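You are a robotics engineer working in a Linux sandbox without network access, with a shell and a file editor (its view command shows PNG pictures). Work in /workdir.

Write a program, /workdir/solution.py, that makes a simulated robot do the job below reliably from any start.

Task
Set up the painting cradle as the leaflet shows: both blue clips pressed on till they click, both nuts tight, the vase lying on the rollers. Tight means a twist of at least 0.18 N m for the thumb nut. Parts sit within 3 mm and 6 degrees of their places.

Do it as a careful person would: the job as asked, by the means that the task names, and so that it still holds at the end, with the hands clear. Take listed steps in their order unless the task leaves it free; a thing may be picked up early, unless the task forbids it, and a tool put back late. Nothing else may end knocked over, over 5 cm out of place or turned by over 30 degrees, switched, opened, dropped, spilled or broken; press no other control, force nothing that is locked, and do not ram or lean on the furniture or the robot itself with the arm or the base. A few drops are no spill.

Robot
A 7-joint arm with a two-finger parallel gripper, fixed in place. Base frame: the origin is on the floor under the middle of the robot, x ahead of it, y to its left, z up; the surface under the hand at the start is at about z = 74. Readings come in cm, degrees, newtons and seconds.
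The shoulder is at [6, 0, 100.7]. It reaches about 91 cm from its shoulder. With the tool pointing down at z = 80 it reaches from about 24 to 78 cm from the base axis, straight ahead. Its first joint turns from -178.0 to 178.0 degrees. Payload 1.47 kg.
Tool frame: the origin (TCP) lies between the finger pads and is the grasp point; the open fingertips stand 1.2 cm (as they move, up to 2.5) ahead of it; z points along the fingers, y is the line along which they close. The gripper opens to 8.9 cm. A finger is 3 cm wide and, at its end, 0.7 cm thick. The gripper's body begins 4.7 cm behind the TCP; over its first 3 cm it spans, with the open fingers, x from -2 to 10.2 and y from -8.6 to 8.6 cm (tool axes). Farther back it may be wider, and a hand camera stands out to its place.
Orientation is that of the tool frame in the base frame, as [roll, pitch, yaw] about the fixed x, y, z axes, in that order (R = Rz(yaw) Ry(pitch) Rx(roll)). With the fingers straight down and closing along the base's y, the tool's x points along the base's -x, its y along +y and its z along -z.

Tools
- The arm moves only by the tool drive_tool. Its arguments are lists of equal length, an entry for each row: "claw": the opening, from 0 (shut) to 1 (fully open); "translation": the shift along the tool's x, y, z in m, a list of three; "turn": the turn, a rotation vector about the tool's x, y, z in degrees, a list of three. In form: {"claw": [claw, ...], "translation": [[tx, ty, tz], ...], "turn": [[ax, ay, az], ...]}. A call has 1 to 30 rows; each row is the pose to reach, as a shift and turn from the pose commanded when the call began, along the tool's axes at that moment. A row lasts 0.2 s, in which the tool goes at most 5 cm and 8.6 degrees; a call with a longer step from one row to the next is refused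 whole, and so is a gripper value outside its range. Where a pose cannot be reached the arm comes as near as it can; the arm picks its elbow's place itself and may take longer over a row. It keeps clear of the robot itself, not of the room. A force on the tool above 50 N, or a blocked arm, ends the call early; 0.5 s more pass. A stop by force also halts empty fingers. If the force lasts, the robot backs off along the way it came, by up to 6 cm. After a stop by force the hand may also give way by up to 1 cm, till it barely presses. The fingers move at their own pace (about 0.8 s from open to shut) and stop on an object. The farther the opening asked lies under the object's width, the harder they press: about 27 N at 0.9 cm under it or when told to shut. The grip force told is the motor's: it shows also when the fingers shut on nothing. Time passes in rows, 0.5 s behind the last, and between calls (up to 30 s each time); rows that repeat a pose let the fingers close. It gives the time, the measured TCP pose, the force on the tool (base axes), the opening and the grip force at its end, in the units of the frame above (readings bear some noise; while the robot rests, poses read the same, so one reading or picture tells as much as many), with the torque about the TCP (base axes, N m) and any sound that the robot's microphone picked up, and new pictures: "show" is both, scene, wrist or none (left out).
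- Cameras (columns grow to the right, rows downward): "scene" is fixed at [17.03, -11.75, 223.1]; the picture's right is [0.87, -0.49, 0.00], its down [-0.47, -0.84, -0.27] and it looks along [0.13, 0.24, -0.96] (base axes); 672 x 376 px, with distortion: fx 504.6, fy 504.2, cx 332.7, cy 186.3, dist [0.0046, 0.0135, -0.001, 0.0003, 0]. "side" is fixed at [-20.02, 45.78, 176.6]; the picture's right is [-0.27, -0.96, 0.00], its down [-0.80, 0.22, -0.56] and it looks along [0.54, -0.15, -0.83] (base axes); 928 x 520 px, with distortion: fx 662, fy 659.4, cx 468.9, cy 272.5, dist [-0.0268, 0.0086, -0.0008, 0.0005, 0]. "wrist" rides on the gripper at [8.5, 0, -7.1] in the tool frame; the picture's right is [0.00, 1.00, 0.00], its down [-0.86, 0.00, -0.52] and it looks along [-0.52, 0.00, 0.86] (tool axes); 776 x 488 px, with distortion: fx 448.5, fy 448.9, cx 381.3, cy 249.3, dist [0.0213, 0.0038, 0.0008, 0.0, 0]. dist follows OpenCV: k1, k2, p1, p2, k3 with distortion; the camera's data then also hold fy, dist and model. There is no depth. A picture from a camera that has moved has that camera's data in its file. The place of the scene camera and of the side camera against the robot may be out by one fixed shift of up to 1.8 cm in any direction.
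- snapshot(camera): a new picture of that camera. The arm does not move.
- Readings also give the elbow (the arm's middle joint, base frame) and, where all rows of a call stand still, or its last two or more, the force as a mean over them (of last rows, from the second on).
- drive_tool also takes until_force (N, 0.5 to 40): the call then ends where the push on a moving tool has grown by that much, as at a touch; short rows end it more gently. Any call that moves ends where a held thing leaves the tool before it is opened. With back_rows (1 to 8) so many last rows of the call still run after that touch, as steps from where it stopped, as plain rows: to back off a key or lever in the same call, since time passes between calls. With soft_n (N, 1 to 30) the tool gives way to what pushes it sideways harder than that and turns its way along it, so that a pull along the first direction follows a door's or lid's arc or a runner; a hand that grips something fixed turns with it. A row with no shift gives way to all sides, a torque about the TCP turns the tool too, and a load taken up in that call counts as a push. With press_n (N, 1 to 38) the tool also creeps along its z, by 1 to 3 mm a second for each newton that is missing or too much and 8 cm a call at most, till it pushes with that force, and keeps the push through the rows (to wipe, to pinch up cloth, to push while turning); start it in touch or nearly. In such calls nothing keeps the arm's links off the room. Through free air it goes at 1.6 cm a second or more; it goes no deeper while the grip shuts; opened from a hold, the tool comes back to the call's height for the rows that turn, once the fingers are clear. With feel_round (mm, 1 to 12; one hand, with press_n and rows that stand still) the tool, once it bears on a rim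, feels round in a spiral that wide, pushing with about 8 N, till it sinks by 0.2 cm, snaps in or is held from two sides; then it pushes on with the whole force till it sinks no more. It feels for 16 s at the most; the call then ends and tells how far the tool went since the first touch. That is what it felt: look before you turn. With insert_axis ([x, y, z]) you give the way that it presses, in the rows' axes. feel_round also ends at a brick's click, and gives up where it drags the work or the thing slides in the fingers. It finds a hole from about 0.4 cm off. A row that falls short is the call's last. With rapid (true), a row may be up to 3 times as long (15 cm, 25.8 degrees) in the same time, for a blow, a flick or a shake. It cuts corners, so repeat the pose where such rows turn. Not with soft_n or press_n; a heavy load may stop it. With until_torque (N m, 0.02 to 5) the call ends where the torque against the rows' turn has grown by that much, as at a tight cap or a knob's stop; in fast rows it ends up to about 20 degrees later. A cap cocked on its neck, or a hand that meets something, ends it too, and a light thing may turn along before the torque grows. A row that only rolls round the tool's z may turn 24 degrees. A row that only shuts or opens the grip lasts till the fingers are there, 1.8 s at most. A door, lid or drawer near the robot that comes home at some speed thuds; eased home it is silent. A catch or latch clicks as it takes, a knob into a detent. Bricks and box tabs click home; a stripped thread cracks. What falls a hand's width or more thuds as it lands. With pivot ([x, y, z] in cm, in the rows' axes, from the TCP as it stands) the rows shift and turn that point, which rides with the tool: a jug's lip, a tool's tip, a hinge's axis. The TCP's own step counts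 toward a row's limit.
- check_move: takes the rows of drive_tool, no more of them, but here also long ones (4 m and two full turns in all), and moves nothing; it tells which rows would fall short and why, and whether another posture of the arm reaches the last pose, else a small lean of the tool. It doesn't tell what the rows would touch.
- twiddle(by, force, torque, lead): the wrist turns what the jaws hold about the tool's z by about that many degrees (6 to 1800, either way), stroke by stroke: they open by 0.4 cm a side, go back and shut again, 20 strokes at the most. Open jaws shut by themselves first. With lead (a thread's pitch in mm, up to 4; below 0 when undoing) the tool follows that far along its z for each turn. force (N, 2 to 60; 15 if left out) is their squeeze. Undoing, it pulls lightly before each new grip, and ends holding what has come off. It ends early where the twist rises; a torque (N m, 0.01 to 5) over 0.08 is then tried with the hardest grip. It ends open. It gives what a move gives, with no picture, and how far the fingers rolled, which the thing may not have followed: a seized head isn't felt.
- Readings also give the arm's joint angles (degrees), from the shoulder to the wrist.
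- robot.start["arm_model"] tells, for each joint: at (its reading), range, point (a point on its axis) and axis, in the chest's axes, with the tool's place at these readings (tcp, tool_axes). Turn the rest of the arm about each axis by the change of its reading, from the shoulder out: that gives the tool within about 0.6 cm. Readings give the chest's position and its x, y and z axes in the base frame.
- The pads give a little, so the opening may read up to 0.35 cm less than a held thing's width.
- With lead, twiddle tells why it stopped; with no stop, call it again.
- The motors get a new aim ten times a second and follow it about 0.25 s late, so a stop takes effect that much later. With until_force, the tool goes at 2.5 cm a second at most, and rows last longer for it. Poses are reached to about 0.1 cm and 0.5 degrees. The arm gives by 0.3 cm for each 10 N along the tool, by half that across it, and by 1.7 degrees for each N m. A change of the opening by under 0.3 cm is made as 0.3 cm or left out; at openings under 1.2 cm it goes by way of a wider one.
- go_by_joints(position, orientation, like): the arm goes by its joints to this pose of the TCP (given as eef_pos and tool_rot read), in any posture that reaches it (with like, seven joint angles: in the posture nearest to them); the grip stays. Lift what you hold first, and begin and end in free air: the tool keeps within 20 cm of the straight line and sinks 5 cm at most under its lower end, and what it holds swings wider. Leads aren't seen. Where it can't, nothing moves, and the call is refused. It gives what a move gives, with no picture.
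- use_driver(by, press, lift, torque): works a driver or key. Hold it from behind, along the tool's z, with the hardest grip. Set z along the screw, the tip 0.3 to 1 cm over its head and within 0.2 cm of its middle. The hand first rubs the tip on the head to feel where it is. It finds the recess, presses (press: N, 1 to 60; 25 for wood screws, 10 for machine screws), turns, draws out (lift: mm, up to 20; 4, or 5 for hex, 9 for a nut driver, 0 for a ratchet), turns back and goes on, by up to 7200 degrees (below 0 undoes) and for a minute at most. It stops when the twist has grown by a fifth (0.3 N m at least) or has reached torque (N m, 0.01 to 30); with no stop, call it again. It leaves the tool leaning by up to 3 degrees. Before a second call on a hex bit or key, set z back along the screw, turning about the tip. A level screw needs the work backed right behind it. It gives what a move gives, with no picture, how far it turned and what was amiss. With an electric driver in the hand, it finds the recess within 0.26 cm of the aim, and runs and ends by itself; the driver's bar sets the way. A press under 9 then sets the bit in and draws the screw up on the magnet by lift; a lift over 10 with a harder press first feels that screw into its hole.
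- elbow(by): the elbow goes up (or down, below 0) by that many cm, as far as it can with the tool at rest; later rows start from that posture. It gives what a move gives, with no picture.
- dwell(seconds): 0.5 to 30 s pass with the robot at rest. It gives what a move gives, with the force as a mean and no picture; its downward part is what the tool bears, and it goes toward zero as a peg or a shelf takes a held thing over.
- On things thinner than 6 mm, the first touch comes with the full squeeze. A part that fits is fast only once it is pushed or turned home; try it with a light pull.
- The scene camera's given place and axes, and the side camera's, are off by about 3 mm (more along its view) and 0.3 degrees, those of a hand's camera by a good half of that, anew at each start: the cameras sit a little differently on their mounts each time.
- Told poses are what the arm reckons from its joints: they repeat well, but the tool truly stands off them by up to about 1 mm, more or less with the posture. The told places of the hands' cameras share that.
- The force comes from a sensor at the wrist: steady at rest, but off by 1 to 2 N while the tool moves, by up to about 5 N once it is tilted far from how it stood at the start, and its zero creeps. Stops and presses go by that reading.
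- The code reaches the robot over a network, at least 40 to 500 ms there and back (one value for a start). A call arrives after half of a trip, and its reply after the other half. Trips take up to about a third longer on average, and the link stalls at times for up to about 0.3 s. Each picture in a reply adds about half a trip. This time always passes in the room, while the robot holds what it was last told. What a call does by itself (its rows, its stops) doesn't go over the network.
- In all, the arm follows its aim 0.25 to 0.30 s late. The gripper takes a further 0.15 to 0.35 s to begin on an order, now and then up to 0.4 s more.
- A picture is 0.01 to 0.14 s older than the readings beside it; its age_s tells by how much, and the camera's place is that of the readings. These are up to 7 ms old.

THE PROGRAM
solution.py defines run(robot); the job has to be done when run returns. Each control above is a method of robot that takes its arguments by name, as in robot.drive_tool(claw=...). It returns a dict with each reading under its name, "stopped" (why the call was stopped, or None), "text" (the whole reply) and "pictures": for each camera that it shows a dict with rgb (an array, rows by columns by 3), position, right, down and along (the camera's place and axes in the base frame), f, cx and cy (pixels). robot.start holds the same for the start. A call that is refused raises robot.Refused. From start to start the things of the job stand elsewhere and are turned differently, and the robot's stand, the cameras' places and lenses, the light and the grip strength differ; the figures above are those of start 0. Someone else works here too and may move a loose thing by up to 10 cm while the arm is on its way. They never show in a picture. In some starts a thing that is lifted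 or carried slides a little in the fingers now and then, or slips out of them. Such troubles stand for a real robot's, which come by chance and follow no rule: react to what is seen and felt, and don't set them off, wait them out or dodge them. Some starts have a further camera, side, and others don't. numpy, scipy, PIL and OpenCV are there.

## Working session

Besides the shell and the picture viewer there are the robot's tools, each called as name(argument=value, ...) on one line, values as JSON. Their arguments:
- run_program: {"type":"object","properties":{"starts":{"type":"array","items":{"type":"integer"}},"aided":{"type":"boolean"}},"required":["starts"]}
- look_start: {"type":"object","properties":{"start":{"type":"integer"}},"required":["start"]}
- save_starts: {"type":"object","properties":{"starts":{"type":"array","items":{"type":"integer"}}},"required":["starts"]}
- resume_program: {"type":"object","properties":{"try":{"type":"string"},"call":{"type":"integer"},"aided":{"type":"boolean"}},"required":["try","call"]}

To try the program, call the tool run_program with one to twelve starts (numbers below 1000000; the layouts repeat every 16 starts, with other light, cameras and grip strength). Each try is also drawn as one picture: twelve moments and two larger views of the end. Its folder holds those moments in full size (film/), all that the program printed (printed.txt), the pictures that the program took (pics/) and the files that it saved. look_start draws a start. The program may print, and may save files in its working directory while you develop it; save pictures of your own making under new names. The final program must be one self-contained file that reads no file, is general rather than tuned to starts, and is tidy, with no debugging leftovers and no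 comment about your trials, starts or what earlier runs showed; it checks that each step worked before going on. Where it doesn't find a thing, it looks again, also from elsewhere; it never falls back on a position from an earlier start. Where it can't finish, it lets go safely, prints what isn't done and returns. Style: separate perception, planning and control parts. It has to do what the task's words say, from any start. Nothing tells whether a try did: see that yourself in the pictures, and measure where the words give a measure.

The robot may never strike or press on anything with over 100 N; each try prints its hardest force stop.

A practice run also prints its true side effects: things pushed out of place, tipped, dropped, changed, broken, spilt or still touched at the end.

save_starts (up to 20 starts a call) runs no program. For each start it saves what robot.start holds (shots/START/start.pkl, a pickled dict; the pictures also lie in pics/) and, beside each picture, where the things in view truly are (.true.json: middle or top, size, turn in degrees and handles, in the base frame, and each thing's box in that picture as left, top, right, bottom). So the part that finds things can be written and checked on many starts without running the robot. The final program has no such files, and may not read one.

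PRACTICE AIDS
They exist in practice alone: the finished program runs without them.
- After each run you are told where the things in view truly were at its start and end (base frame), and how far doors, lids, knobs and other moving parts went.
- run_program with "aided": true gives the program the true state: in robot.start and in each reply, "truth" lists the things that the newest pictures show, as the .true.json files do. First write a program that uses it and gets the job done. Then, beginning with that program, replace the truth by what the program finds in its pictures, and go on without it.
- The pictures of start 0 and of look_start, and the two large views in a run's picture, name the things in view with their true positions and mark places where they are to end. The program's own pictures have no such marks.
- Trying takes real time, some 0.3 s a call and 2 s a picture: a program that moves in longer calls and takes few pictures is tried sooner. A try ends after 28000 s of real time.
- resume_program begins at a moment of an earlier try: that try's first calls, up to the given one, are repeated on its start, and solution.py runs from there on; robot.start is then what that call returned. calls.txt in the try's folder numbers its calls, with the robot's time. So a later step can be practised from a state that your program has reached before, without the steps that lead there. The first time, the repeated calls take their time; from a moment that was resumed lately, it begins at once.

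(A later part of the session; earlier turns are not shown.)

```bash
cd /workdir; cat src/10_geometry.py src/20_models.py
```

```text
"""Sets up the painting cradle in the order of its leaflet.

Units are centimetres, degrees and newtons; a pose is a 4 x 4 matrix.
Sections: geometry, models, perception, planning, control, the job.
"""
import itertools
from collections import Counter
from dataclasses import dataclass, field, replace
from functools import cached_property, lru_cache

import cv2
import numpy as np
from numpy.linalg import inv, norm
from scipy.spatial import ConvexHull
from scipy.spatial.transform import Rotation


class Trouble(Exception):
    """A step did not go as planned; it may be tried again."""


# ======================================================================
# Geometry
# ======================================================================

UP = np.array([0.0, 0.0, 1.0])


def frame(x=0.0, y=0.0, z=0.0, yaw=0.0, pitch=0.0, roll=0.0):
    angles = np.radians([yaw, pitch, roll])
    (cy, cp, cr), (sy, sp, sr) = np.cos(angles), np.sin(angles)
    return np.array([[cy * cp, cy * sp * sr - sy * cr, cy * sp * cr + sy * sr, x],
                     [sy * cp, sy * sp * sr + cy * cr, sy * sp * cr - cy * sr, y],
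                     [-sp, cp * sr, cp * cr, z],
                     [0, 0, 0, 1]])


def nudge(change):
    """The pose for a shift and a rotation vector, six numbers in all."""
    pose = np.eye(4)
    pose[:3, :3] = cv2.Rodrigues(np.radians(np.asarray(change[3:], float)))[0]
    pose[:3, 3] = change[:3]
    return pose


def difference(start, end):
    """Shift and rotation vector from one pose to another, in the first one's axes."""
    step = inv(start) @ end
    return np.r_[step[:3, 3], Rotation.from_matrix(step[:3, :3]).as_rotvec(degrees=True)]


def shifted(pose, x=0.0, y=0.0, z=0.0):
    """The pose moved along the room's axes."""
    moved = pose.copy()
    moved[..., :3, 3] += x, y, z
    return moved


def spun(pose, angle, centre):
    """The pose turned about the vertical through a point."""
    return frame(*centre, angle) @ shifted(pose, *-np.asarray(centre))


def apply(pose, points):
    """Points carried by a pose, or by each of many poses."""
    shift = pose[:3, 3] if pose.ndim == 2 else pose[..., None, :3, 3]
    return np.asarray(points, float) @ np.swapaxes(pose[..., :3, :3], -1, -2) + shift


def unit(vectors):
    return vectors / (norm(vectors, axis=-1, keepdims=True) + 1e-12)


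def dot(a, b):
    return np.sum(a * b, axis=-1)


def excess(value, limit):
    return np.maximum(value - limit, 0.0)


def heading(vector):
    return np.degrees(np.arctan2(vector[1], vector[0]))


def wrap(angle):
    return (angle + 180.0) % 360.0 - 180.0


def gap(a, b):
    """Level distance between two poses."""
    return norm(a[:2, 3] - b[:2, 3])


def straight(start, end, step=3.5, turn=7.0):
    """Poses on the line from start (left out) to end."""
    change = difference(start, end)
    count = int(np.ceil(max(norm(change[:3]) / step, norm(change[3:]) / turn, 1e-6)))
    return [start @ nudge(change * k / count) for k in range(1, count + 1)]


def circle(radius, z, x=0.0, y=0.0, count=32):
    angle = np.arange(count) * 2 * np.pi / count
    return np.c_[x + radius * np.cos(angle), y + radius * np.sin(angle), np.full(count, z)]


def oblong(half_x, half_y, z, radius=0.0, x=0.0, y=0.0):
    """Counterclockwise outline of a rectangle with round corners."""
    points = []
    for quarter, (sx, sy) in enumerate([(1, 1), (-1, 1), (-1, -1), (1, -1)]):
        for angle in np.radians(90 * quarter + np.linspace(0, 90, 5 if radius else 1)):
            points.append([x + sx * (half_x - radius) + radius * np.cos(angle),
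                           y + sy * (half_y - radius) + radius * np.sin(angle), z])
    return np.array(points)


def box(xs, ys, zs):
    return np.array(list(itertools.product(xs, ys, zs)), float)


def drum(profile, x=0.0, y=0.0):
    """Corner points of a convex body of revolution, from (radius, height) pairs."""
    return np.vstack([circle(radius, z, x, y, 12) for radius, z in profile])


class Solids:
    """A set of convex bodies, each given by its bounding planes."""

    def __init__(self, bodies=()):
        self.bodies = list(bodies)
        self.planes = np.vstack(self.bodies) if self.bodies else np.zeros((0, 4))
        self.first = np.cumsum([0] + [len(body) for body in self.bodies[:-1]])

    @classmethod
    def around(cls, point_sets):
        """The hulls of sets of points. Planes that touch a tall one aslant make its distances truer."""
        slants = unit(box((-1, 0, 1), (-1, 0, 1), (1,)))
        bodies = []
        for points in point_sets:
            planes = ConvexHull(points).equations
            if np.ptp(points[:, 2]) > 1.4:
                planes = np.r_[planes, np.c_[slants, -(points @ slants.T).max(axis=0)]]
            bodies.append(np.unique(planes.round(6), axis=0))
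        return cls(bodies)

    def at(self, pose):
        back = inv(pose)
        return Solids(body @ back for body in self.bodies)

    def grown(self, margin):
        return Solids(body - [0, 0, 0, margin] for body in self.bodies)

    def __add__(self, other):
        return Solids(self.bodies + other.bodies)

    def near(self, point, radius):
        return Solids(body for body in self.bodies if (body @ np.r_[point, 1]).max() < radius)

    def _heights(self, points):
        return points @ self.planes[:, :3].T + self.planes[:, 3]

    def distance(self, points):
        """A lower bound of each point's distance to the bodies; negative inside."""
        if not self.bodies:
            return np.full(points.shape[:-1], np.inf)
        flat = np.c_[points.reshape(-1, 3), np.ones(points.size // 3)].T.astype(np.float32)
        least = np.min([(body.astype(np.float32) @ flat).max(axis=0) for body in self.bodies], axis=0)
        return least.reshape(points.shape[:-1])

    def hide(self, eye, points):
        """Whether a body stands between the eye and each point."""
        if not self.bodies or not len(points):
            return np.zeros(len(points), bool)
        near = self._heights(eye)
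        slope = self._heights(points) - near
        slope[np.abs(slope) < 1e-9] = 1e-9
        cut = -near / slope
        enter = np.maximum.reduceat(np.where(slope < 0, cut, 0.0), self.first, axis=1)
        leave = np.minimum.reduceat(np.where(slope > 0, cut, 1.0), self.first, axis=1)
        return (np.maximum(enter, 0.0) < np.minimum(leave, 1.0)).any(axis=1)


NOTHING = Solids()
OUTLINE, CREASE, BORDER = 0, 1, 2


@dataclass
class Edges:
    """Directed edges with the normals of the faces on their left and right.

    An OUTLINE edge shows only against the background, a CREASE also between its two
    faces, and a BORDER has the part's colour on its left face alone.
    """
    start: np.ndarray
    end: np.ndarray
    left: np.ndarray
    right: np.ndarray
    style: np.ndarray

    def at(self, pose):
        turn = pose[:3, :3].T
        return Edges(apply(pose, self.start), apply(pose, self.end),
                     self.left @ turn, self.right @ turn, self.style)

    def __add__(self, other):
        return Edges(*(np.concatenate(pair) for pair in zip(vars(self).values(), vars(other).values())))


def loft(rings, styles=None, ribs=OUTLINE, hollow=False):
    """Edges of a body, or a hollow in a level top, through counterclockwise rings, lowest first."""
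    rings = np.array(rings)[:, ::-1] if hollow else np.array(rings)
    ahead = np.roll(rings, -1, axis=1)
    along = ahead - rings
    sides = unit(np.cross(along[:-1] + along[1:], rings[1:] + ahead[1:] - rings[:-1] - ahead[:-1]))
    top = np.tile(UP, (1, rings.shape[1], 1))
    faces = np.concatenate([top if hollow else -top, sides, top])
    level = Edges(*(a.reshape(-1, 3) for a in (rings, ahead, faces[1:], faces[:-1])),
                  np.repeat(styles or [OUTLINE] * len(rings), rings.shape[1]))
    rising = Edges(*(a.reshape(-1, 3) for a in (rings[:-1], rings[1:], np.roll(sides, 1, axis=1), sides)),
                   np.full(sides.shape[0] * sides.shape[1], ribs))
    return level + rising


def lathe(profile, styles=None, x=0.0, y=0.0, hollow=False):
    return loft([circle(radius, z, x, y) for radius, z in profile], styles, hollow=hollow)


def patch(outline, hole=False, style=BORDER):
    """The border of a flat, level area of the part's colour, or of a hole in it."""
    outline = outline[::-1] if hole else outline
    normals = np.tile(UP, (len(outline), 1))
    return Edges(outline, np.roll(outline, -1, axis=0), normals, normals, np.full(len(outline), style))


# ======================================================================
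# Models: the parts, their places on the cradle, the hand
# ======================================================================

@dataclass
class Hold:
    """A place where the jaws may take a part."""
    point: tuple
    width: float
    cost: float = 0.0
    across: int = 1     # the part's axis that the jaws close along


def holds_along(z, width, aside):
    """The middle of a long part and, as a second choice, a place towards either end."""
    return [Hold((x, 0, z), width, 0.6 * (x != 0)) for x in (0, -aside, aside)]


AS_LAID_OUT, ON_END, ON_SIDE = frame(), frame(pitch=90), frame(roll=90)


@dataclass(eq=False)
class Kind:
    """A kind of part. Its origin is under its middle, x runs along a long part."""
    name: str
    colour: str
    edges: Edges
    bodies: list
    holds: list = ()
    axis: int = None            # the axis that it is round about
    patch: np.ndarray = None    # the corners of what shows of its colour, if not all its edges
    stances: list = (AS_LAID_OUT,)      # how it can be put on the table, the most useful way first
    tipped_edges: Edges = None  # what shows when it does not stand, if that is more

    def __post_init__(self):
        self.patch = self.edges.start if self.patch is None else self.patch
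        self.tipped_edges = self.tipped_edges or self.edges
        self.solids = Solids.around(self.bodies)
        self.corners = np.vstack(self.bodies)
        self.middle = (self.corners.min(axis=0) + self.corners.max(axis=0)) / 2
        self.skin = np.vstack([skin_points(body) for body in self.bodies])

    def resting(self, stance, spot, yaw):
        """The pose in which it rests in a stance with its middle over a spot."""
        pose = stance @ frame(*-self.middle)
        return frame(*spot, yaw) @ shifted(pose, z=-apply(pose, self.corners)[:, 2].min())


def skin_points(body, spacing=1.2):
    """Evenly spread points on the edges of a convex body."""
    pairs = {tuple(sorted(pair)) for face in ConvexHull(body).simplices
             for pair in itertools.combinations(face, 2)}
    points = np.vstack([np.linspace(body[i], body[j], int(norm(body[i] - body[j]) / spacing) + 2)
                        for i, j in sorted(pairs)])
    return points[np.unique(np.round(points / spacing), axis=0, return_index=True)[1]]


BASE_TOP, POCKET_FLOOR, STUD_TOP = 2.0, 1.0, 10.1
CRADLE_Y, CHEEK_X, NOTCH_X, CHEEK_TOP, AXLE_Z = 2.2, 7.5, 2.2, 5.9, 4.6
STUD_X, STUD_Y, CUP_X, CUP_Y = 11.0, -6.2, 12.1, 4.0
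CLIP_SKIRT, ROLLER_RADIUS, VASE_RADIUS, SLOT_FLOOR = 1.1, 1.4, 2.5, 0.8
VASE_FACETS, FLOWER_ROWS = 2.42, (1.5, 2.45, 3.39)      # the radius across its flats; heights above its foot


def model_base():
    edges = loft([oblong(14.97, 8.47, z, 0.8) for z in (POCKET_FLOOR, BASE_TOP)])
    throat, styles = BASE_TOP - 0.2, [BORDER, OUTLINE, OUTLINE]
    for x, half_x, half_y in ((-CHEEK_X, 0.65, 4.58), (CHEEK_X, 0.65, 4.58), (0, 5.6, 2.85)):
        edges += loft([oblong(half_x + e, half_y + e, z, 0, x, CRADLE_Y)
                       for e, z in ((0, POCKET_FLOOR), (0, throat), (0.2, BASE_TOP))], styles, hollow=True)
    edges += lathe([(1.87, POCKET_FLOOR), (1.87, throat), (2.07, BASE_TOP)], styles, CUP_X, CUP_Y, True)
    strips = [((-15, 15), (-8.5, -2.4)), ((-15, 15), (6.8, 8.5)), ((-15, -8.2), (-3, 7)),
              ((-6.8, -5.6), (-3, 7)), ((5.6, 6.8), (-3, 7)), ((8.2, 10.2), (-3, 7))]
    bodies = [box(xs, ys, (0, throat)) for xs, ys in strips]
    bodies += [drum([(0.3, BASE_TOP), (0.3, STUD_TOP)], x, STUD_Y) for x in (-STUD_X, STUD_X)]
    return Kind("cradle base", "board", edges, bodies)


def model_pan():
    edges = loft([oblong(5.43, 2.7, z, 0.57) for z in (0, 1.8)]) + patch(oblong(5.2, 2.47, 1.8, 0.35), style=CREASE)
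    return Kind("drip pan", "white", edges, [box((-5.45, 5.45), (-2.7, 2.7), (0, 1.8))],
                holds_along(1.45, 5.4, 3.2) + [Hold((x, 0, 0.9), 5.4, 1.0) for x in (-3.6, 3.6)],
                stances=(AS_LAID_OUT, ON_END))


def model_cheek():
    top, low, bevel = CHEEK_TOP, AXLE_Z - 0.4, 0.3
    lands = [(NOTCH_X + 0.45, 4.5), (-NOTCH_X + 0.45, NOTCH_X - 0.45), (-4.5, -NOTCH_X - 0.45)]
    profile, bodies = [(-4.5, 0), (4.5, 0)], [box((-4.5, 4.5), (-0.6, 0.6), (0, low))]
    for index, (left, right) in enumerate(lands):
        land = [(right, low), (right, top - bevel), (right - bevel, top),
                (left + bevel, top), (left, top - bevel), (left, low)]
        profile += land[index == 0:len(land) - (index == 2)]
        bodies.append(np.array([(x, y, z) for x, z in land for y in (-0.6, 0.6)]))
    edges = loft([[(x, z, y) for x, z in profile] for y in (-0.6, 0.6)], [CREASE] * 2, CREASE)
    bodies.append(drum([(0.28, top), (0.2, 6.4)]))
    holds = holds_along(4.9, 1.2, 3.0) + [Hold((x, 0, top / 2), top, 1.0, 2) for x in (-3.4, -2, 2, 3.4)]
    return Kind("slotted cheek", "beech", edges.at(ON_SIDE), bodies, holds, stances=(AS_LAID_OUT, ON_END, ON_SIDE))


def model_roller():
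    rubber = [(ROLLER_RADIUS, -6.37), (ROLLER_RADIUS, 6.37)]
    bodies = [apply(ON_END, drum(profile)) for profile in (rubber, [(0.4, -8.6), (0.4, 8.6)])]
    edges = lathe(rubber, [CREASE] * 2).at(ON_END)
    return Kind("rubber roller", "red", edges, bodies, holds_along(0, 2 * ROLLER_RADIUS, 3.0), 0)


def model_clip():
    edges = loft([oblong(3.8, 0.97, z, 0.3) for z in (CLIP_SKIRT, 1.8)]) + patch(circle(0.31, 1.8), hole=True)
    bodies = [box((-3.8, 3.8), (-1, 1), (CLIP_SKIRT, 1.8))]
    for y in (-0.8, 0.8):
        edges += loft([oblong(1.4, 0.17, z, 0, 0, y) for z in (0, CLIP_SKIRT)])
        bodies.append(box((-1.4, 1.4), (y - 0.17, y + 0.17), (0, CLIP_SKIRT)))
    holds = holds_along(1.45, 2.0, 2.2) + [Hold((0, 0, z), 7.6, 1.0, 0) for z in (1.45, 1.2)]
    return Kind("keeper clip", "blue", edges, bodies, holds, stances=(AS_LAID_OUT, ON_SIDE))


def model_pillar():
    """Of bright steel; while it stands, its side mirrors the table and only the top shows well."""
    profile = [(1.1, 0), (1.1, 5.8)]
    top = patch(circle(1.1, 5.8)) + patch(circle(0.34, 5.8), hole=True)
    holds = [Hold((0, 0, 4.9), 2.2), Hold((0, 0, 3.4), 2.2, 1.0)]
    return Kind("rest pillar", "steel", top + top.at(frame(z=5.8, roll=180)), [drum(profile)], holds, 2,
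                circle(1.1, 5.8), (AS_LAID_OUT, ON_END), lathe(profile, [CREASE] * 2))


def model_rest():
    edges = loft([oblong(12.8 - bevel, 1.4 - bevel, z, 0.8 - bevel)
                  for bevel, z in ((0.03, 0.1), (0.03, 1.0), (0.2, 1.2))])
    for x in (-STUD_X, STUD_X):
        edges += patch(circle(0.43, 1.2, x), hole=True)
    holds = [Hold((x, 0, 0.7), 2.8) for x in (-4.5, 4.5)]       # from where the camera sees a hole
    return Kind("hand rest", "walnut", edges, [box((-12.8, 12.8), (-1.4, 1.4), (0, 1.2))], holds)


def model_nut():
    profile = [(1.27, 0), (1.27, 1.36), (0.65, 1.8)]
    return Kind("thumb nut", "black", lathe(profile), [drum(profile)], [Hold((0, 0, 0.9), 2.54)], 2,
                stances=(AS_LAID_OUT, ON_END))


def model_cup():
    profile = [(1.8, 0), (1.8, 4.8)]
    edges = lathe(profile) + lathe([(1.62, 0.5), (1.62, 4.8)], hollow=True)
    holds = [Hold((0, 0, 3.9), 3.6), Hold((0, 0, 1.5), 3.6, 2.0)]
    return Kind("brush cup", "green", edges, [drum(profile)], holds, 2, circle(1.64, 4.8), (AS_LAID_OUT, ON_END))


def model_vase():
    """The painted band round its foot, which shows well, and the clear glass, which shows faintly."""
    paint = lathe([(VASE_RADIUS, 0.55), (VASE_RADIUS, 4.0)])
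    profile = [(VASE_RADIUS, 0), (VASE_RADIUS, 8.4), (1.45, 10.6), (2.0, 12.1)]
    bodies = [drum(profile[:3]), drum(profile[2:])]
    vase = Kind("vase", "purple", paint, bodies, [Hold((0, 0, 5.8), 2 * VASE_RADIUS)], 2, circle(1.3, 2.2),
                (AS_LAID_OUT, ON_END))
    return vase, Kind("vase's glass", "any", lathe(profile), bodies, axis=2)


def model_leaflet():
    """Origin under the middle of the front edge; the sheet leans back along y."""
    sheet = loft([oblong(21, 14.85, z, 0, 0, 14.85) for z in (-0.2, 0)]).at(frame(z=0.1, roll=63))
    wedge = [(x, y, z) for x in (-21, 21) for y, z in ((0, 0), (13.5, 26.6), (14.2, 26.3), (19.3, 0))]
    return Kind("leaflet", "paper", sheet, [np.array(wedge, float)], patch=oblong(21, 1.5, 0, 0, 0, 1.5))


def model_tray(name, colour, half_x, half_y, height):
    edges = loft([oblong(half_x, half_y, z, 0.7) for z in (0, height)])
    return Kind(name, colour, edges, [box((-half_x, half_x), (-half_y, half_y), (0, height))])


BASE, PAN, CHEEK, ROLLER, CLIP = model_base(), model_pan(), model_cheek(), model_roller(), model_clip()
PILLAR, REST, NUT, CUP, LEAFLET = model_pillar(), model_rest(), model_nut(), model_cup(), model_leaflet()
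VASE, GLASS = model_vase()
BOARD = Solids.around([box((-15, 15), (-8.5, 8.5), (0, BASE_TOP))])     # the base without its pockets
ROLLER_TRAY = model_tray("roller holder", "beech red", 7.6, 5.2, 1.4)
CHEEK_TRAY = model_tray("cheek holder", "beech", 5.77, 5.57, 2.0)
STOCK = [(CHEEK_TRAY, 1), (CHEEK, 2), (ROLLER_TRAY, 1), (ROLLER, 2), (REST, 1), (CUP, 1), (PAN, 1), (CLIP, 2),
         (VASE, 1), (NUT, 2), (PILLAR, 2)]


@lru_cache(maxsize=None)
def symmetries(kind):
    if kind.axis is None:
        return np.array([frame(), frame(yaw=180)])
    turns = [nudge(angle * np.eye(6)[3 + kind.axis]) for angle in range(0, 360, 6)]
    if kind in (ROLLER, PILLAR):
        turns += [turn @ frame(*kind.middle, pitch=180) @ frame(*-kind.middle) for turn in turns]
    return np.array(turns)


def equivalents(kind, poses):
    """The poses that are the same to a part as a pose, or as any of several."""
    return (np.reshape(poses, (-1, 1, 4, 4)) @ symmetries(kind)).reshape(-1, 4, 4)


@dataclass(eq=False)
class Part:
    kind: Kind
    pose: np.ndarray
    score: float = 1.0      # the share of its visible edges that the pictures bore out
    shown: int = 0          # how many points on those edges were in view
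    confirmed: bool = False     # a close look from all sides has borne out where it was thought to be

    @cached_property
    def solids(self):
        return self.kind.solids.at(self.pose)

    @property
    def middle(self):
        return apply(self.pose, self.kind.middle)

    @property
    def corners(self):
        return apply(self.pose, self.kind.corners)

    def tilt_from(self, stance):
        """How far it is from resting in a stance; what makes no difference to its shape does not count."""
        ups = equivalents(self.kind, stance)[:, 2, :3]
        return np.degrees(np.arccos(np.clip(ups @ self.pose[2, :3], -1, 1).max()))

    def miss(self, other):
        """How far it stands out of the room that another pose of it fills."""
        return other.solids.distance(self.corners).max()

    def sits_as(self, meant):
        slack = 0.2 if self.kind in (ROLLER, VASE) else 0.35       # the others are held by their guides
        return norm(self.middle - meant.middle) < slack and self.miss(meant) < 0.5 and self.tilt_from(meant.pose) < 10


@dataclass(eq=False)
class Step:
    """One part's place on the base, as the leaflet shows it."""
    kind: Kind
    place: np.ndarray
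    travel: float               # from where the part meets its guides to its place
    most_lean: float = 50.0     # of the tool that brings it


def leaflet_steps():
    axle = POCKET_FLOOR + AXLE_Z
    clip = POCKET_FLOOR + CHEEK_TOP - CLIP_SKIRT
    rest = BASE_TOP + 5.8
    vase = axle + np.sqrt((ROLLER_RADIUS + VASE_FACETS) ** 2 - NOTCH_X ** 2)
    sides = (-1, 1)
    return ([Step(PAN, frame(0, CRADLE_Y, POCKET_FLOOR), 1.0)]
            + [Step(CHEEK, frame(s * CHEEK_X, CRADLE_Y, POCKET_FLOOR, 90), 1.0) for s in sides]
            + [Step(ROLLER, frame(0, CRADLE_Y + s * NOTCH_X, axle), 1.5) for s in sides]
            + [Step(CLIP, frame(s * CHEEK_X, CRADLE_Y, clip, 90), 1.1, 31.0) for s in sides]
            + [Step(PILLAR, frame(s * STUD_X, STUD_Y, BASE_TOP), STUD_TOP - BASE_TOP) for s in sides]
            + [Step(REST, frame(0, STUD_Y, rest), STUD_TOP - rest)]
            + [Step(NUT, frame(s * STUD_X, STUD_Y, rest + 1.2), 1.0, 2.0) for s in sides]
            + [Step(CUP, frame(CUP_X, CUP_Y, POCKET_FLOOR), 1.0)]
            + [Step(VASE, frame(-5.98, CRADLE_Y, vase) @ ON_END, 1.2)])


@dataclass
class Table:
    """The top: its middle with y pointing away from the robot, and its half length and depth."""
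    pose: np.ndarray
    half: np.ndarray

    @property
    def z(self):
        return self.pose[2, 3]

    def inside(self, points):
        """How far points lie inside its edge."""
        return (self.half - np.abs(apply(inv(self.pose), points)[..., :2])).min(axis=-1)

    @property
    def solids(self):
        """The top and the walls that may stand along its ends and its back."""
        x, y = self.half + 0.5
        planes = [(0, 0, 1, 0), (1, 0, 0, x), (-1, 0, 0, x), (0, -1, 0, y)]
        return Solids(np.array([plane], float) for plane in planes).at(self.pose)


@dataclass
class World:
    """What stands where, as last seen."""
    table: Table
    base: Part = None
    things: list = field(default_factory=list)      # loose parts, holders, the leaflet
    done: list = field(default_factory=list)        # the steps whose parts are on the base
    lost: list = field(default_factory=list)        # parts that have gone missing, where they were last
    failed: list = field(default_factory=list)      # tool poses at which something went wrong
    towed: bool = False                             # the cheeks' holder has been shifted, and has to stay now

    def fitted(self, step):
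        return Part(step.kind, self.base.pose @ step.place)

    def parts(self, without=()):
        found = [thing for thing in self.things + [self.base] if thing and thing not in without]
        return found + [self.fitted(step) for step in self.done if step not in without]

    def changed(self, gone=(), new=()):
        return replace(self, things=[thing for thing in self.things if thing not in gone] + list(new))

    def of(self, kind):
        return [thing for thing in self.things if thing.kind is kind]

    def holders(self):
        return self.of(ROLLER_TRAY) + self.of(CHEEK_TRAY)

    def missing(self):
        """The kinds of which something is not accounted for, once for each piece."""
        known = [part.kind for part in self.parts()]
        return [kind for kind, count in STOCK for _ in range(count - known.count(kind))]

    def lose(self, part):
        self.things.remove(part)
        self.lost.append(part)

    def screens(self, without=()):
        """What may hide a part from a camera. The holders don't count: parts sit down in them."""
        return self.solids([*without, *self.holders()])

    def solids(self, without=()):
        return sum((part.solids for part in self.parts(without)), Solids())

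    def obstacles(self):
        board = BOARD.at(self.base.pose) if self.base else NOTHING
        return self.solids() + board + self.table.solids + PEDESTAL


SHOULDER = np.array([6.0, 0.0, 100.7])
UPPER_ARM, FOREARM, FOREARM_KINK, WRIST_BACK, WRIST_ASIDE = 29.77, 35.12, np.radians(12.75), 24.68, 7.6
PEDESTAL = Solids.around([drum([(9.0, 60), (9.0, 108)], *SHOULDER[:2])])
HAND_DOWN = frame(roll=180)
FULL_OPENING = 8.88


def fingertip(opening):
    """How far the fingertips stand ahead of the TCP; they swing on links 5.5 cm long."""
    return np.sqrt(5.5 ** 2 - (3.55 - (FULL_OPENING - opening) / 2) ** 2) - 3.0


def hand_balls(opening):
    """Balls (x, y, z, radius) that fill the hand, in the tool's frame."""
    tip, inner = fingertip(opening), opening / 2
    knuckle = np.array([0, 5.8 + 0.24 * opening, tip - 6.8 - 0.17 * opening, 1.0])
    half = [(x, inner + 0.35, tip - back, 0.35) for x in (-1.15, 0, 1.15) for back in np.arange(0.35, 4.3, 0.75)]
    half += [(x, inner + 0.95, tip - back, 0.6) for x in (-0.4, 0.4) for back in (1.35, 2.3, 3.3)]
    half += list(np.linspace([0, inner + 0.9, tip - 4.8, 1.0], knuckle, 4))
    half += [(0, 3.3, -6.9, 2.2), (0, 1.1, -6.9, 2.2), (0, 2.4, -10.0, 3.0), (0, 1.5, -14.0, 4.0)]
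    rest = [(9.4, 0, -8.6, 2.3), (6.8, 0, -10.8, 1.1), (4.6, 0, -12.2, 1.1), (-4.0, 0, -10.5, 2.8),
            (0, 0, -18.0, 5.5), (0, 0, -24.0, 5.5)]
    return np.vstack([half, np.array(half) * [1, -1, 1, 1], rest])


@lru_cache(maxsize=None)
def finger_solids(opening):
    """What the fingers hide from the hand's camera, in the tool's frame."""
    tip, inner = fingertip(opening), opening / 2
    return Solids.around(box(xs, side * (inner + np.array(ys)), tip - np.array(zs)) for side in (-1, 1)
                         for xs, ys, zs in (((-1.6, 1.6), (0, 0.75), (0, 4.4)),
                                            ((-1.0, 1.0), (0, 1.3), (0.7, 4.4)),
                                            ((-1.6, 1.6), (-0.1, 2.2), (4.0, 8.0))))
```

```bash
cd /workdir; cat src/30_view.py src/40_scene.py
```

```text
# ======================================================================
# Perception: pictures and model fits
# ======================================================================

# Per colour: its palest and its fullest tint, as log(R/G) and log(B/G) after white balance,
# the tolerance about them, and its range of brightness against the table's.
COLOURS = {
    "table": ((-0.13, 0.06), (-0.16, 0.10), 0.06, (0.35, 1.9)),
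    "board": ((0.18, -0.24), (0.36, -0.56), 0.10, (0.15, 2.0)),
    "beech": ((0.14, -0.24), (0.27, -0.50), 0.09, (0.15, 2.0)),
    "walnut": ((0.18, -0.13), (0.45, -0.36), 0.09, (0.10, 0.9)),
    "red": ((0.55, -0.12), (1.30, -0.35), 0.22, (0.15, 2.0)),
    "blue": ((-0.30, 0.30), (-0.75, 0.65), 0.15, (0.15, 2.0)),
    "green": ((-0.35, -0.22), (-1.50, -0.90), 0.22, (0.00, 1.5)),
    "purple": ((0.10, 0.45), (0.50, 1.00), 0.22, (0.15, 1.5)),
    "yellow": ((0.10, -0.65), (0.30, -1.60), 0.18, (0.60, 3.0)),
    "black": ((-0.05, 0.03), (0.03, -0.04), 0.14, (0.00, 0.5)),
    "white": ((-0.03, 0.02), (0.06, -0.06), 0.06, (0.35, 3.0)),
    "steel": ((-0.02, 0.01), (0.05, -0.06), 0.07, (0.55, 3.0)),
    "paper": ((-0.02, 0.01), (0.05, -0.07), 0.07, (0.65, 3.0)),
}
TABLE_TINT = np.array([-0.143, 0.08])


def tints(rgb):
    logs = np.log(rgb + 3)
    return logs[..., [0, 2]] - logs[..., 1:2]


def disc(radius):
    return cv2.getStructuringElement(cv2.MORPH_ELLIPSE, (2 * radius + 1, 2 * radius + 1))


@dataclass
class Light:
    """The camera's colour cast and how bright it shows the table."""
    cast: np.ndarray = field(default_factory=lambda: np.zeros(2))
    level: float = 110.0


class View:
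    """A picture with its camera's pose and lens."""

    def __init__(self, picture, light, mount_error=np.zeros(6), blind=Solids()):
        self.rgb = cv2.GaussianBlur(picture["rgb"].astype(np.float32), (0, 0), 0.8)
        self.size = np.array(self.rgb.shape[1::-1])
        self.focus = np.array([picture["f"], picture.get("fy", picture["f"])], float)
        self.centre = np.array([picture["cx"], picture["cy"]], float)
        self.lens = np.array(picture.get("dist", np.zeros(5)), float)
        self.told = np.eye(4)
        axes = np.array([picture["right"], picture["down"], picture["along"]], float).T
        self.told[:3, :3] = Rotation.from_matrix(axes).as_matrix()
        self.told[:3, 3] = picture["position"]
        self.pose = self.told @ nudge(mount_error)
        self.light, self.blind, self.maps = light, blind, {}

    def likeness(self, colour):
        """How well each pixel fits a colour, or one of several, from 0 to 1."""
        if colour == "any":
            return np.full(self.rgb.shape[:2], 0.8, np.float32)
        if " " in colour:
            return np.max([self.likeness(name) for name in colour.split()], axis=0)
        if colour not in self.maps:
            pale, full, tolerance, (dark, bright) = COLOURS[colour]
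            smooth = cv2.GaussianBlur(self.rgb, (0, 0), 0.7)
            tint = (tints(smooth) - self.light.cast) * np.clip((250 - smooth.max(axis=2, keepdims=True)) / 15, 0, 1)
            tint, line = tint - pale, np.subtract(full, pale)
            off = norm(tint - np.clip(tint @ line / (line @ line), 0, 1)[..., None] * line, axis=2)
            level = smooth.mean(axis=2) / self.light.level
            lit = np.clip(0.5 + np.minimum(level - dark, bright - level) / 0.15, 0, 1)
            likeness = (np.clip(1.5 - off / tolerance, 0, 1) * lit).astype(np.float32)
            if colour == "purple":      # painted in strips, with flowers on them
                likeness = cv2.morphologyEx(likeness, cv2.MORPH_CLOSE, disc(8))
            self.maps[colour] = likeness
        return self.maps[colour]

    @property
    def eye(self):
        return self.pose[:3, 3]

    def pixels(self, points):
        """Pixels of points that are given in the camera's frame."""
        x, y = np.moveaxis(points[..., :2] / np.maximum(points[..., 2:], 0.5), -1, 0)
        k1, k2, p1, p2, k3 = self.lens
        r2 = np.minimum(x * x + y * y, 2.0)
        gain = 1 + r2 * (k1 + r2 * (k2 + r2 * k3))
        bent = [x * gain + 2 * p1 * x * y + p2 * (r2 + 2 * x * x), y * gain + p1 * (r2 + 2 * y * y) + 2 * p2 * x * y]
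        return np.stack(bent, axis=-1) * self.focus + self.centre

    def project(self, points):
        return self.pixels(apply(inv(self.pose), points))

    def rays(self, pixels):
        matrix = np.array([[self.focus[0], 0, self.centre[0]], [0, self.focus[1], self.centre[1]], [0, 0, 1]])
        flat = cv2.undistortPoints(np.asarray(pixels, float).reshape(-1, 1, 2), matrix, self.lens)[:, 0]
        return np.c_[flat, np.ones(len(flat))] @ self.pose[:3, :3].T

    def on_level(self, pixels, z):
        """Where the rays through these pixels meet a height."""
        rays = self.rays(pixels)
        return self.eye + rays * ((z - self.eye[2]) / np.minimum(rays[:, 2], -1e-3))[:, None]

    def frames(self, pixels, margin=4):
        return np.all((pixels >= margin) & (pixels < self.size - margin), axis=-1)

    def sees(self, points, blockers=Solids(), margin=4):
        return self.frames(self.project(points), margin) & ~(self.blind + blockers).hide(self.eye, points)

    def open_area(self, blockers):
        """A picture that is 0 where the fingers or the blockers show, else 1."""
        if blockers not in self.maps:
            grid = np.stack(np.meshgrid(*(np.arange(3, size, 6) for size in self.size)), axis=-1)
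            hidden = (self.blind + blockers).hide(self.eye, self.eye + 200 * self.rays(grid))
            area = cv2.erode((~hidden).reshape(grid.shape[:2]).astype(np.float32), np.ones((3, 3)))
            self.maps[blockers] = cv2.resize(area, tuple(self.size.tolist()))
        return self.maps[blockers]


def sample(image, pixels):
    """Interpolated values of an image at a two-dimensional array of pixels."""
    return cv2.remap(image, pixels.astype(np.float32), None, cv2.INTER_LINEAR, borderMode=cv2.BORDER_REPLICATE)


def visible_edges(kind, pose, view, blockers, spacing):
    """Points on the edges that the view shows, in the part's frame.

    Returns the points, their directions with the part on the left, and which of them
    should have another colour on the right.
    """
    edges, eye = kind.edges if abs(pose[2, 2]) > 0.9 else kind.tipped_edges, apply(inv(pose), view.eye)
    along = unit(edges.end - edges.start)
    left, right = dot(edges.left, eye - edges.start) > 0, dot(edges.right, eye - edges.start) > 0
    rim = (left != right) & (dot(np.cross(edges.left, edges.right), along) > 0)
    shown = np.flatnonzero(rim | (left & right & (edges.style != OUTLINE)))
    ends = [np.clip(view.project(apply(pose, p[shown])), -400, 1200) for p in (edges.start, edges.end)]
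    marks = np.r_[0, np.cumsum(norm(ends[1] - ends[0], axis=1))]
    spots = np.arange(spacing / 2, marks[-1], spacing)
    which = np.searchsorted(marks, spots) - 1
    share = ((spots - marks[which]) / np.diff(marks)[which])[:, None]
    which = shown[which]
    points = edges.start[which] * (1 - share) + edges.end[which] * share
    keep = view.sees(apply(pose, points), blockers)
    if len(kind.bodies) > 1:
        keep &= ~kind.solids.grown(-0.07).hide(eye, points)
    directions = along[which] * np.where(left[which], 1, -1)[:, None]
    return points[keep], directions[keep], (rim | (edges.style == BORDER))[which][keep]


def outward_normals(view, to_camera, points, directions):
    """Pixels of edge points, and the unit vectors across the edges, away from the part."""
    pixels = view.pixels(apply(to_camera, points))
    tangent = unit(view.pixels(apply(to_camera, points + 0.01 * directions)) - pixels)
    return pixels, tangent[..., ::-1] * [-1, 1]


@dataclass
class Matches:
    """Model points and the picture's edges that they belong to."""
    view: View
    points: np.ndarray
    pixels: np.ndarray
    normals: np.ndarray
    weights: np.ndarray

    def misses(self, to_camera):
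        return dot(self.view.pixels(apply(to_camera, self.points)) - self.pixels, self.normals)


def match_edges(kind, pose, view, blockers, reach, spacing=4.0):
    """Looks across each visible model edge, up to reach pixels, for the part's edge."""
    points, directions, outer = visible_edges(kind, pose, view, blockers, spacing)
    if not len(points):
        return Matches(view, points, np.zeros((0, 2)), np.zeros((0, 2)), np.zeros(0))
    pixels, normals = outward_normals(view, inv(view.pose) @ pose, points, directions)
    offsets = np.arange(-reach - 3, reach + 3.01, 0.5)
    line = pixels[:, None] + offsets[:, None] * normals[:, None]
    aside = 1.5 * normals[:, None, ::-1] * [-1, 1]
    colours = sum(sample(view.rgb, line + k * aside) for k in (-1, 0, 1)) / 3
    likeness = sample(view.likeness(kind.colour), line)
    slope = norm(colours[:, 4:] - colours[:, :-4], axis=2)
    before, here, after = slope[:, 3:-5], slope[:, 4:-4], slope[:, 5:-3]
    inside, outside, offsets = likeness[:, :-12], likeness[:, 12:], offsets[6:-6]
    strength = here / (here + 5 + 0.05 * colours[:, 6:-6].mean(axis=2))
    merit = strength * (here >= np.maximum(before, after))
    merit *= np.where(outer[:, None], inside * (1 - 0.6 * outside), 0.6 * np.maximum(inside, outside))
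    merit *= view.frames(line[:, 6:-6], 2)
    best = np.arange(len(points)), np.argmax(merit * np.exp(-0.5 * (offsets / reach) ** 2), axis=1)
    bend = np.minimum(before[best] - 2 * here[best] + after[best], -1e-6)
    found = offsets[best[1]] + np.clip(0.25 * (before[best] - after[best]) / bend, -0.25, 0.25)
    return Matches(view, points, pixels + found[:, None] * normals, normals, merit[best])


def robust_solve(misses, weights, start, spread, tolerance):
    """Least squares that discounts outliers and keeps each unknown near zero by its spread."""
    x, spread = np.array(start, float), np.asarray(spread, float)
    now = misses(x)
    slopes = np.stack([(misses(x + 1e-3 * e) - now) / 1e-3 for e in np.eye(len(x))], axis=1) * spread
    step = np.zeros(len(x))
    for scale in (3, 2, 1.4, 1, 1):
        trust = weights / (1 + ((now + slopes @ step) / (scale * tolerance)) ** 2) ** 2 / tolerance ** 2
        normal = slopes.T @ (slopes * trust[:, None]) + np.eye(len(x))
        step = -np.linalg.solve(normal, slopes.T @ (trust * now) + x / spread)
    return x + step * spread


# How far a fit may shift and turn a part, along and about the room's axes.
ON_LEVEL = (3.0, 3.0, 1e-4, 1e-4, 1e-4, 20.0)
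UNTURNED = (3.0, 3.0, 1e-4, 1e-4, 1e-4, 1e-4)
SQUARED = (0.3, 0.3, 1e-4, 1e-4, 1e-4, 1e-4)
STEADY = (0.05, 0.05, 1e-4, 1e-4, 1e-4, 0.3)
ANY_HEIGHT = (3.0, 3.0, 3.0, 1e-4, 1e-4, 20.0)
FREE = (2.0, 2.0, 2.0, 10.0, 10.0, 10.0)


def fit_pose(part, views, blockers, spread, reaches):
    """Fits a part's edges to pictures, looking for them within ever fewer pixels."""
    axes, x = frame(*part.middle), np.zeros(6)
    local = inv(axes) @ part.pose
    for reach in reaches:
        found = [match_edges(part.kind, axes @ nudge(x) @ local, view, blockers, reach) for view in views]
        weights = np.concatenate([m.weights for m in found])
        if len(weights) < 6:
            return Part(part.kind, part.pose, 0.0)

        def misses(change):
            return np.concatenate([m.misses(inv(m.view.pose) @ axes @ nudge(change) @ local) for m in found])

        x = robust_solve(misses, weights, x, spread, max(0.8, reach / 3))
    score = np.mean(np.minimum(weights / 0.25, 1) * (np.abs(misses(x)) < 1.5))
    return Part(part.kind, axes @ nudge(x) @ local, score, len(weights))


# ======================================================================
# Perception: finding things
# ======================================================================

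TABLE_HEIGHT = 74.0
CELL = 0.3
LEAST_SCORE, GOOD_SCORE = 0.35, 0.55


def measure_light(picture):
    """White balance and exposure from a picture that shows a good share of the blue table."""
    rgb = cv2.GaussianBlur(picture["rgb"].astype(np.float32), (0, 0), 3)[::4, ::4].reshape(-1, 3)
    rgb = rgb[rgb.mean(axis=1) > 40]
    tint = tints(rgb)
    blueness = tint[:, 1] - tint[:, 0]
    table = np.abs(blueness - np.percentile(blueness, 88)) < 0.06
    return Light(np.median(tint[table], axis=0) - TABLE_TINT, float(np.median(rgb[table].mean(axis=1))))


def find_table(views, z):
    """The rectangle round what the views show of the table's top."""
    points = []
    for view in views:
        mask = cv2.morphologyEx((view.likeness("table") > 0.7).astype(np.uint8), cv2.MORPH_OPEN, np.ones((9, 9)))
        points.append(view.on_level(4 * np.argwhere(mask[::4, ::4])[:, ::-1], z)[:, :2])
    cells = np.vstack(points) - SHOULDER[:2] + 150
    cells = cells[((cells >= 0) & (cells < 300)).all(axis=1)].astype(int)
    plan = np.zeros((300, 300), np.uint8)
    plan[cells[:, 1], cells[:, 0]] = 1
    count, labels = cv2.connectedComponents(cv2.dilate(plan, np.ones((5, 5))))
    if count < 2:
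        raise Trouble("the table is not in view")
    cells = np.argwhere(plan * (labels == np.bincount(labels[plan > 0]).argmax()))[:, ::-1]
    middle, size, angle = cv2.minAreaRect(cells.astype(np.float32))
    middle = np.array(middle) + 0.5 - 150
    yaw = angle + 90 * (size[1] > size[0])
    if np.sin(np.radians(heading(middle) - yaw)) < 0:
        yaw += 180
    return Table(frame(*(middle + SHOULDER[:2]), z, yaw), np.sort(size)[::-1] / 2)


def colour_map(colour, height, views, table, blockers, bulge=0.0, margin=-np.inf):
    """A plan of the table: how well the views agree on a colour at this height above each cell.

    With a bulge, the colour is looked for that far in front of the cell. With a margin, only that
    counts which shows against the table's top, that far from its edge.
    """
    xs, ys = (np.arange(-half - 3, half + 3, CELL) for half in table.half)
    cells = apply(table.pose, np.stack([*np.meshgrid(xs, ys), np.full((len(ys), len(xs)), height)], axis=-1))
    total, weight = np.zeros((2, len(ys), len(xs)), np.float32)
    for view in views:
        pixels = view.project(cells + bulge * unit((view.eye - cells) * [1, 1, 0]))
        trust = sample(view.open_area(blockers), pixels) * view.frames(pixels) / norm(cells - view.eye, axis=2) ** 3
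        trust *= table.inside(cells + (cells - view.eye) * height / (view.eye[2] - table.z - height)) > margin
        total += trust * sample(view.likeness(colour), pixels)
        weight += trust
    return cells, total / (weight + 1e-12)


def stencil(outline, yaw, bored):
    """A filter that answers with 1 to a patch of this outline on bare ground, if bored with a hole in its middle."""
    half = int(norm(outline[:, :2], axis=1).max() / CELL) + 6
    corners = apply(frame(yaw=yaw), outline)[:, :2] / CELL + half
    inside = np.zeros((2 * half + 1, 2 * half + 1), np.uint8)
    cv2.fillConvexPoly(inside, cv2.convexHull(np.round(corners * 16).astype(np.int32)), 1, shift=4)
    inside = cv2.erode(inside, cv2.getStructuringElement(cv2.MORPH_CROSS, (3, 3)))
    outside = cv2.dilate(inside, np.ones((9, 9))) - cv2.dilate(inside, np.ones((3, 3)))
    if bored:
        inside[half - 1:half + 2, half - 1:half + 2] = 0
        outside[half, half] = 1.5 * outside.sum()
    return (inside / inside.sum() - outside / outside.sum()).astype(np.float32)


def candidates(kind, stance, views, world):
    """Likely poses of a part that rests in this stance, by its colour and outline, the best first."""
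    table, outline = world.table, apply(stance, kind.patch)
    screen = world.of(LEAFLET)[0].solids if world.of(LEAFLET) else NOTHING
    cells, plan = colour_map(kind.colour, outline[:, 2].mean(), views, table, screen, VASE_RADIUS * (kind is VASE))
    upright_round = kind.axis == 2 and stance[2, 2] ** 2 > 0.9
    yaws = [0] if upright_round else range(-24, 25, 3) if kind is LEAFLET else range(-90, 90, 6)
    answers = np.array([cv2.filter2D(plan.astype(np.float32), -1, stencil(outline, yaw, kind is PILLAR),
                                     borderType=cv2.BORDER_CONSTANT) for yaw in yaws])
    apart = 0.9 * np.ptp(outline[:, :2], axis=0).min() + 0.6
    merit = answers.max(axis=0) * (table.inside(cells) > (8.0 if kind is LEAFLET else 0.5))
    while merit.max() > 0.1:
        cell = np.unravel_index(merit.argmax(), merit.shape)
        yaw = heading(table.pose[:3, 0]) + yaws[answers[:, cell[0], cell[1]].argmax()]
        yield Part(kind, frame(*cells[cell][:2], table.z, yaw) @ stance, merit[cell])
        merit[norm(cells - cells[cell], axis=2) < apart] = 0


def best_views(part, views, blockers, most=5):
    """The views that show a part best."""
    points = apply(part.pose, part.kind.edges.start[::3])
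    merits = np.array([view.sees(points, blockers).mean() ** 2 / norm(view.eye - part.middle) for view in views])
    if part.kind is VASE:       # its paint shows only from the side
        merits *= [1 - dot(unit(view.eye - part.middle), part.pose[:3, 2]) ** 8 for view in views]
    return [views[i] for i in np.argsort(-merits)[:most] if merits[i] > 0]


def flower_shift(pose, views):
    """How far along its axis a vase lies from a pose, by its three rows of flowers. It takes several views."""
    shifts, ring = np.linspace(-1.2, 1.2, 81), circle(VASE_FACETS, 0, count=96)
    merit = np.zeros(len(shifts))
    for view, row in itertools.product(views, FLOWER_ROWS):
        facing = dot(unit(apply(inv(pose), view.eye) - ring - row * UP), unit(ring))
        points = apply(pose, ring + (row + shifts)[:, None, None] * UP)
        merit += sample(view.likeness("yellow"), view.project(points)) @ excess(facing, 0.7)
    merit = cv2.GaussianBlur(merit, (0, 0), 6)
    return shifts[merit.argmax()] if len(views) > 2 and merit.max() > 1.5 else 0.0


def refit(part, views, blockers, slack=1.0, spread=ON_LEVEL):
    """A part's pose as the views show it, when it is within slack of where it was taken to be."""
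    views = best_views(part, views, blockers)
    if not views:
        return Part(part.kind, part.pose, 0.0)
    widest = np.clip(slack * views[0].focus[0] / norm(views[0].eye - part.middle), 5, 30)
    if part.kind.axis == 2 and abs(part.pose[2, 2]) > 0.99:
        spread = (*spread[:5], 1e-4)
    fit = fit_pose(part, views, blockers, spread, np.round(np.geomspace(widest, 2, 6)))
    if part.kind is VASE and abs(fit.pose[2, 2]) < 0.7:     # the paint's border is ragged; the glass's is true
        pose = fit_pose(Part(GLASS, fit.pose), views, blockers, spread, (6, 4, 3, 2, 2)).pose
        return replace(fit, pose=pose @ frame(z=flower_shift(pose, views)))
    return fit


def fit_in_place(meant, views, blockers):
    """How a part really sits that is meant to sit so: just shifted, unless a free fit is clearly better."""
    level = refit(meant, views, blockers, 0.7, UNTURNED)
    free = refit(meant, views, blockers, 0.7, FREE)
    return free if free.score > level.score + 0.1 else level


def overlaps(part, others):
    """Whether the part's middle lies over the ground that another one stands on."""
    for other in others:
        outline = cv2.convexHull(other.corners[:, :2].astype(np.float32))
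        if cv2.pointPolygonTest(outline, part.middle[:2].tolist(), True) > -0.6:
            return True
    return False


def guesses(kind, count, views, world):
    """Poses that are worth a fit when looking for parts of a kind."""
    if kind is CHEEK:
        return [Part(CHEEK, tray.pose @ frame(yaw=yaw) @ frame(0, y, SLOT_FLOOR))
                for tray in world.of(CHEEK_TRAY) for yaw in (0, 90) for y in (-3, 3)]
    others = [part for part in world.parts() if (kind, part.kind) != (ROLLER, ROLLER_TRAY)]
    stance = frame(z=ROLLER_RADIUS * (kind is ROLLER))
    free = (part for part in candidates(kind, stance, views, world) if not overlaps(part, others))
    found = list(itertools.islice(free, count + 3))
    if kind is BASE:
        return [Part(BASE, part.pose @ frame(x, yaw=yaw), part.score)
                for part in found[:2] for x in (0, -2, 2) for yaw in (0, 180)]
    return [Part(kind, shifted(part.pose, z=SLOT_FLOOR * overlaps(part, world.of(ROLLER_TRAY))), part.score)
            for part in found]


def find(kind, count, views, world):
    """Up to count parts of a kind that the views show and the world does not hold yet."""
    blockers, fits = world.screens(), []
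    for guess in guesses(kind, count, views, world):
        part = refit(guess, views, blockers, 2.0 if kind in (LEAFLET, VASE) else 1.0)
        fits.append((part.score * guess.score ** 0.3, part))
    found, least = [], 0.65 if kind in (PILLAR, NUT) else LEAST_SCORE    # small rounds are easily mimicked
    for _, part in sorted(fits, key=lambda fit: -fit[0]):
        if part.score > least and not overlaps(part, found + world.of(kind)):
            found.append(part)
    return found[:count]


def take_stock(world, views, kinds=None):
    """Adds the missing things, or those of some kinds, that the views show as they are laid out."""
    for kind, count in Counter(world.missing()).items():
        if kinds is None or kind in kinds:
            world.things += find(kind, count, views, world)


def review(world, views):
    """Follows the things that the views show shifted a little, and notes those that are gone."""
    for thing in [thing for thing in world.things if thing.kind is not LEAFLET]:
        blockers = world.screens(without=[thing])
        points = apply(thing.pose, thing.kind.edges.start)
        if sum(view.sees(points, blockers).mean() > 0.7 for view in views) > 1:
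            seen = refit(thing, views, blockers, 0.7)
            if seen.score > 0.7 * thing.score:
                world.things[world.things.index(thing)] = seen
            else:
                world.lose(thing)


def calibrate(base, views, blockers):
    """The camera's error on its mount and the base's pose, from views taken all round the base."""
    x = np.zeros(12)
    spread = [0.2] * 3 + [0.25] * 3 + [1, 1, 0.5, 1e-4, 1e-4, 2]
    for reach in (8, 5, 3, 2, 2):
        for view in views:
            view.pose = view.told @ nudge(x[:6])
        found = [match_edges(BASE, base.pose @ nudge(x[6:]), view, blockers, reach) for view in views]

        def misses(y):
            return np.concatenate([m.misses(inv(m.view.told @ nudge(y[:6])) @ base.pose @ nudge(y[6:])) for m in found])

        weights = np.concatenate([m.weights for m in found]) * 0.1
        x = robust_solve(misses, weights, x, spread, max(0.8, reach / 3))
    return x[:6], Part(BASE, base.pose @ nudge(x[6:]))
```

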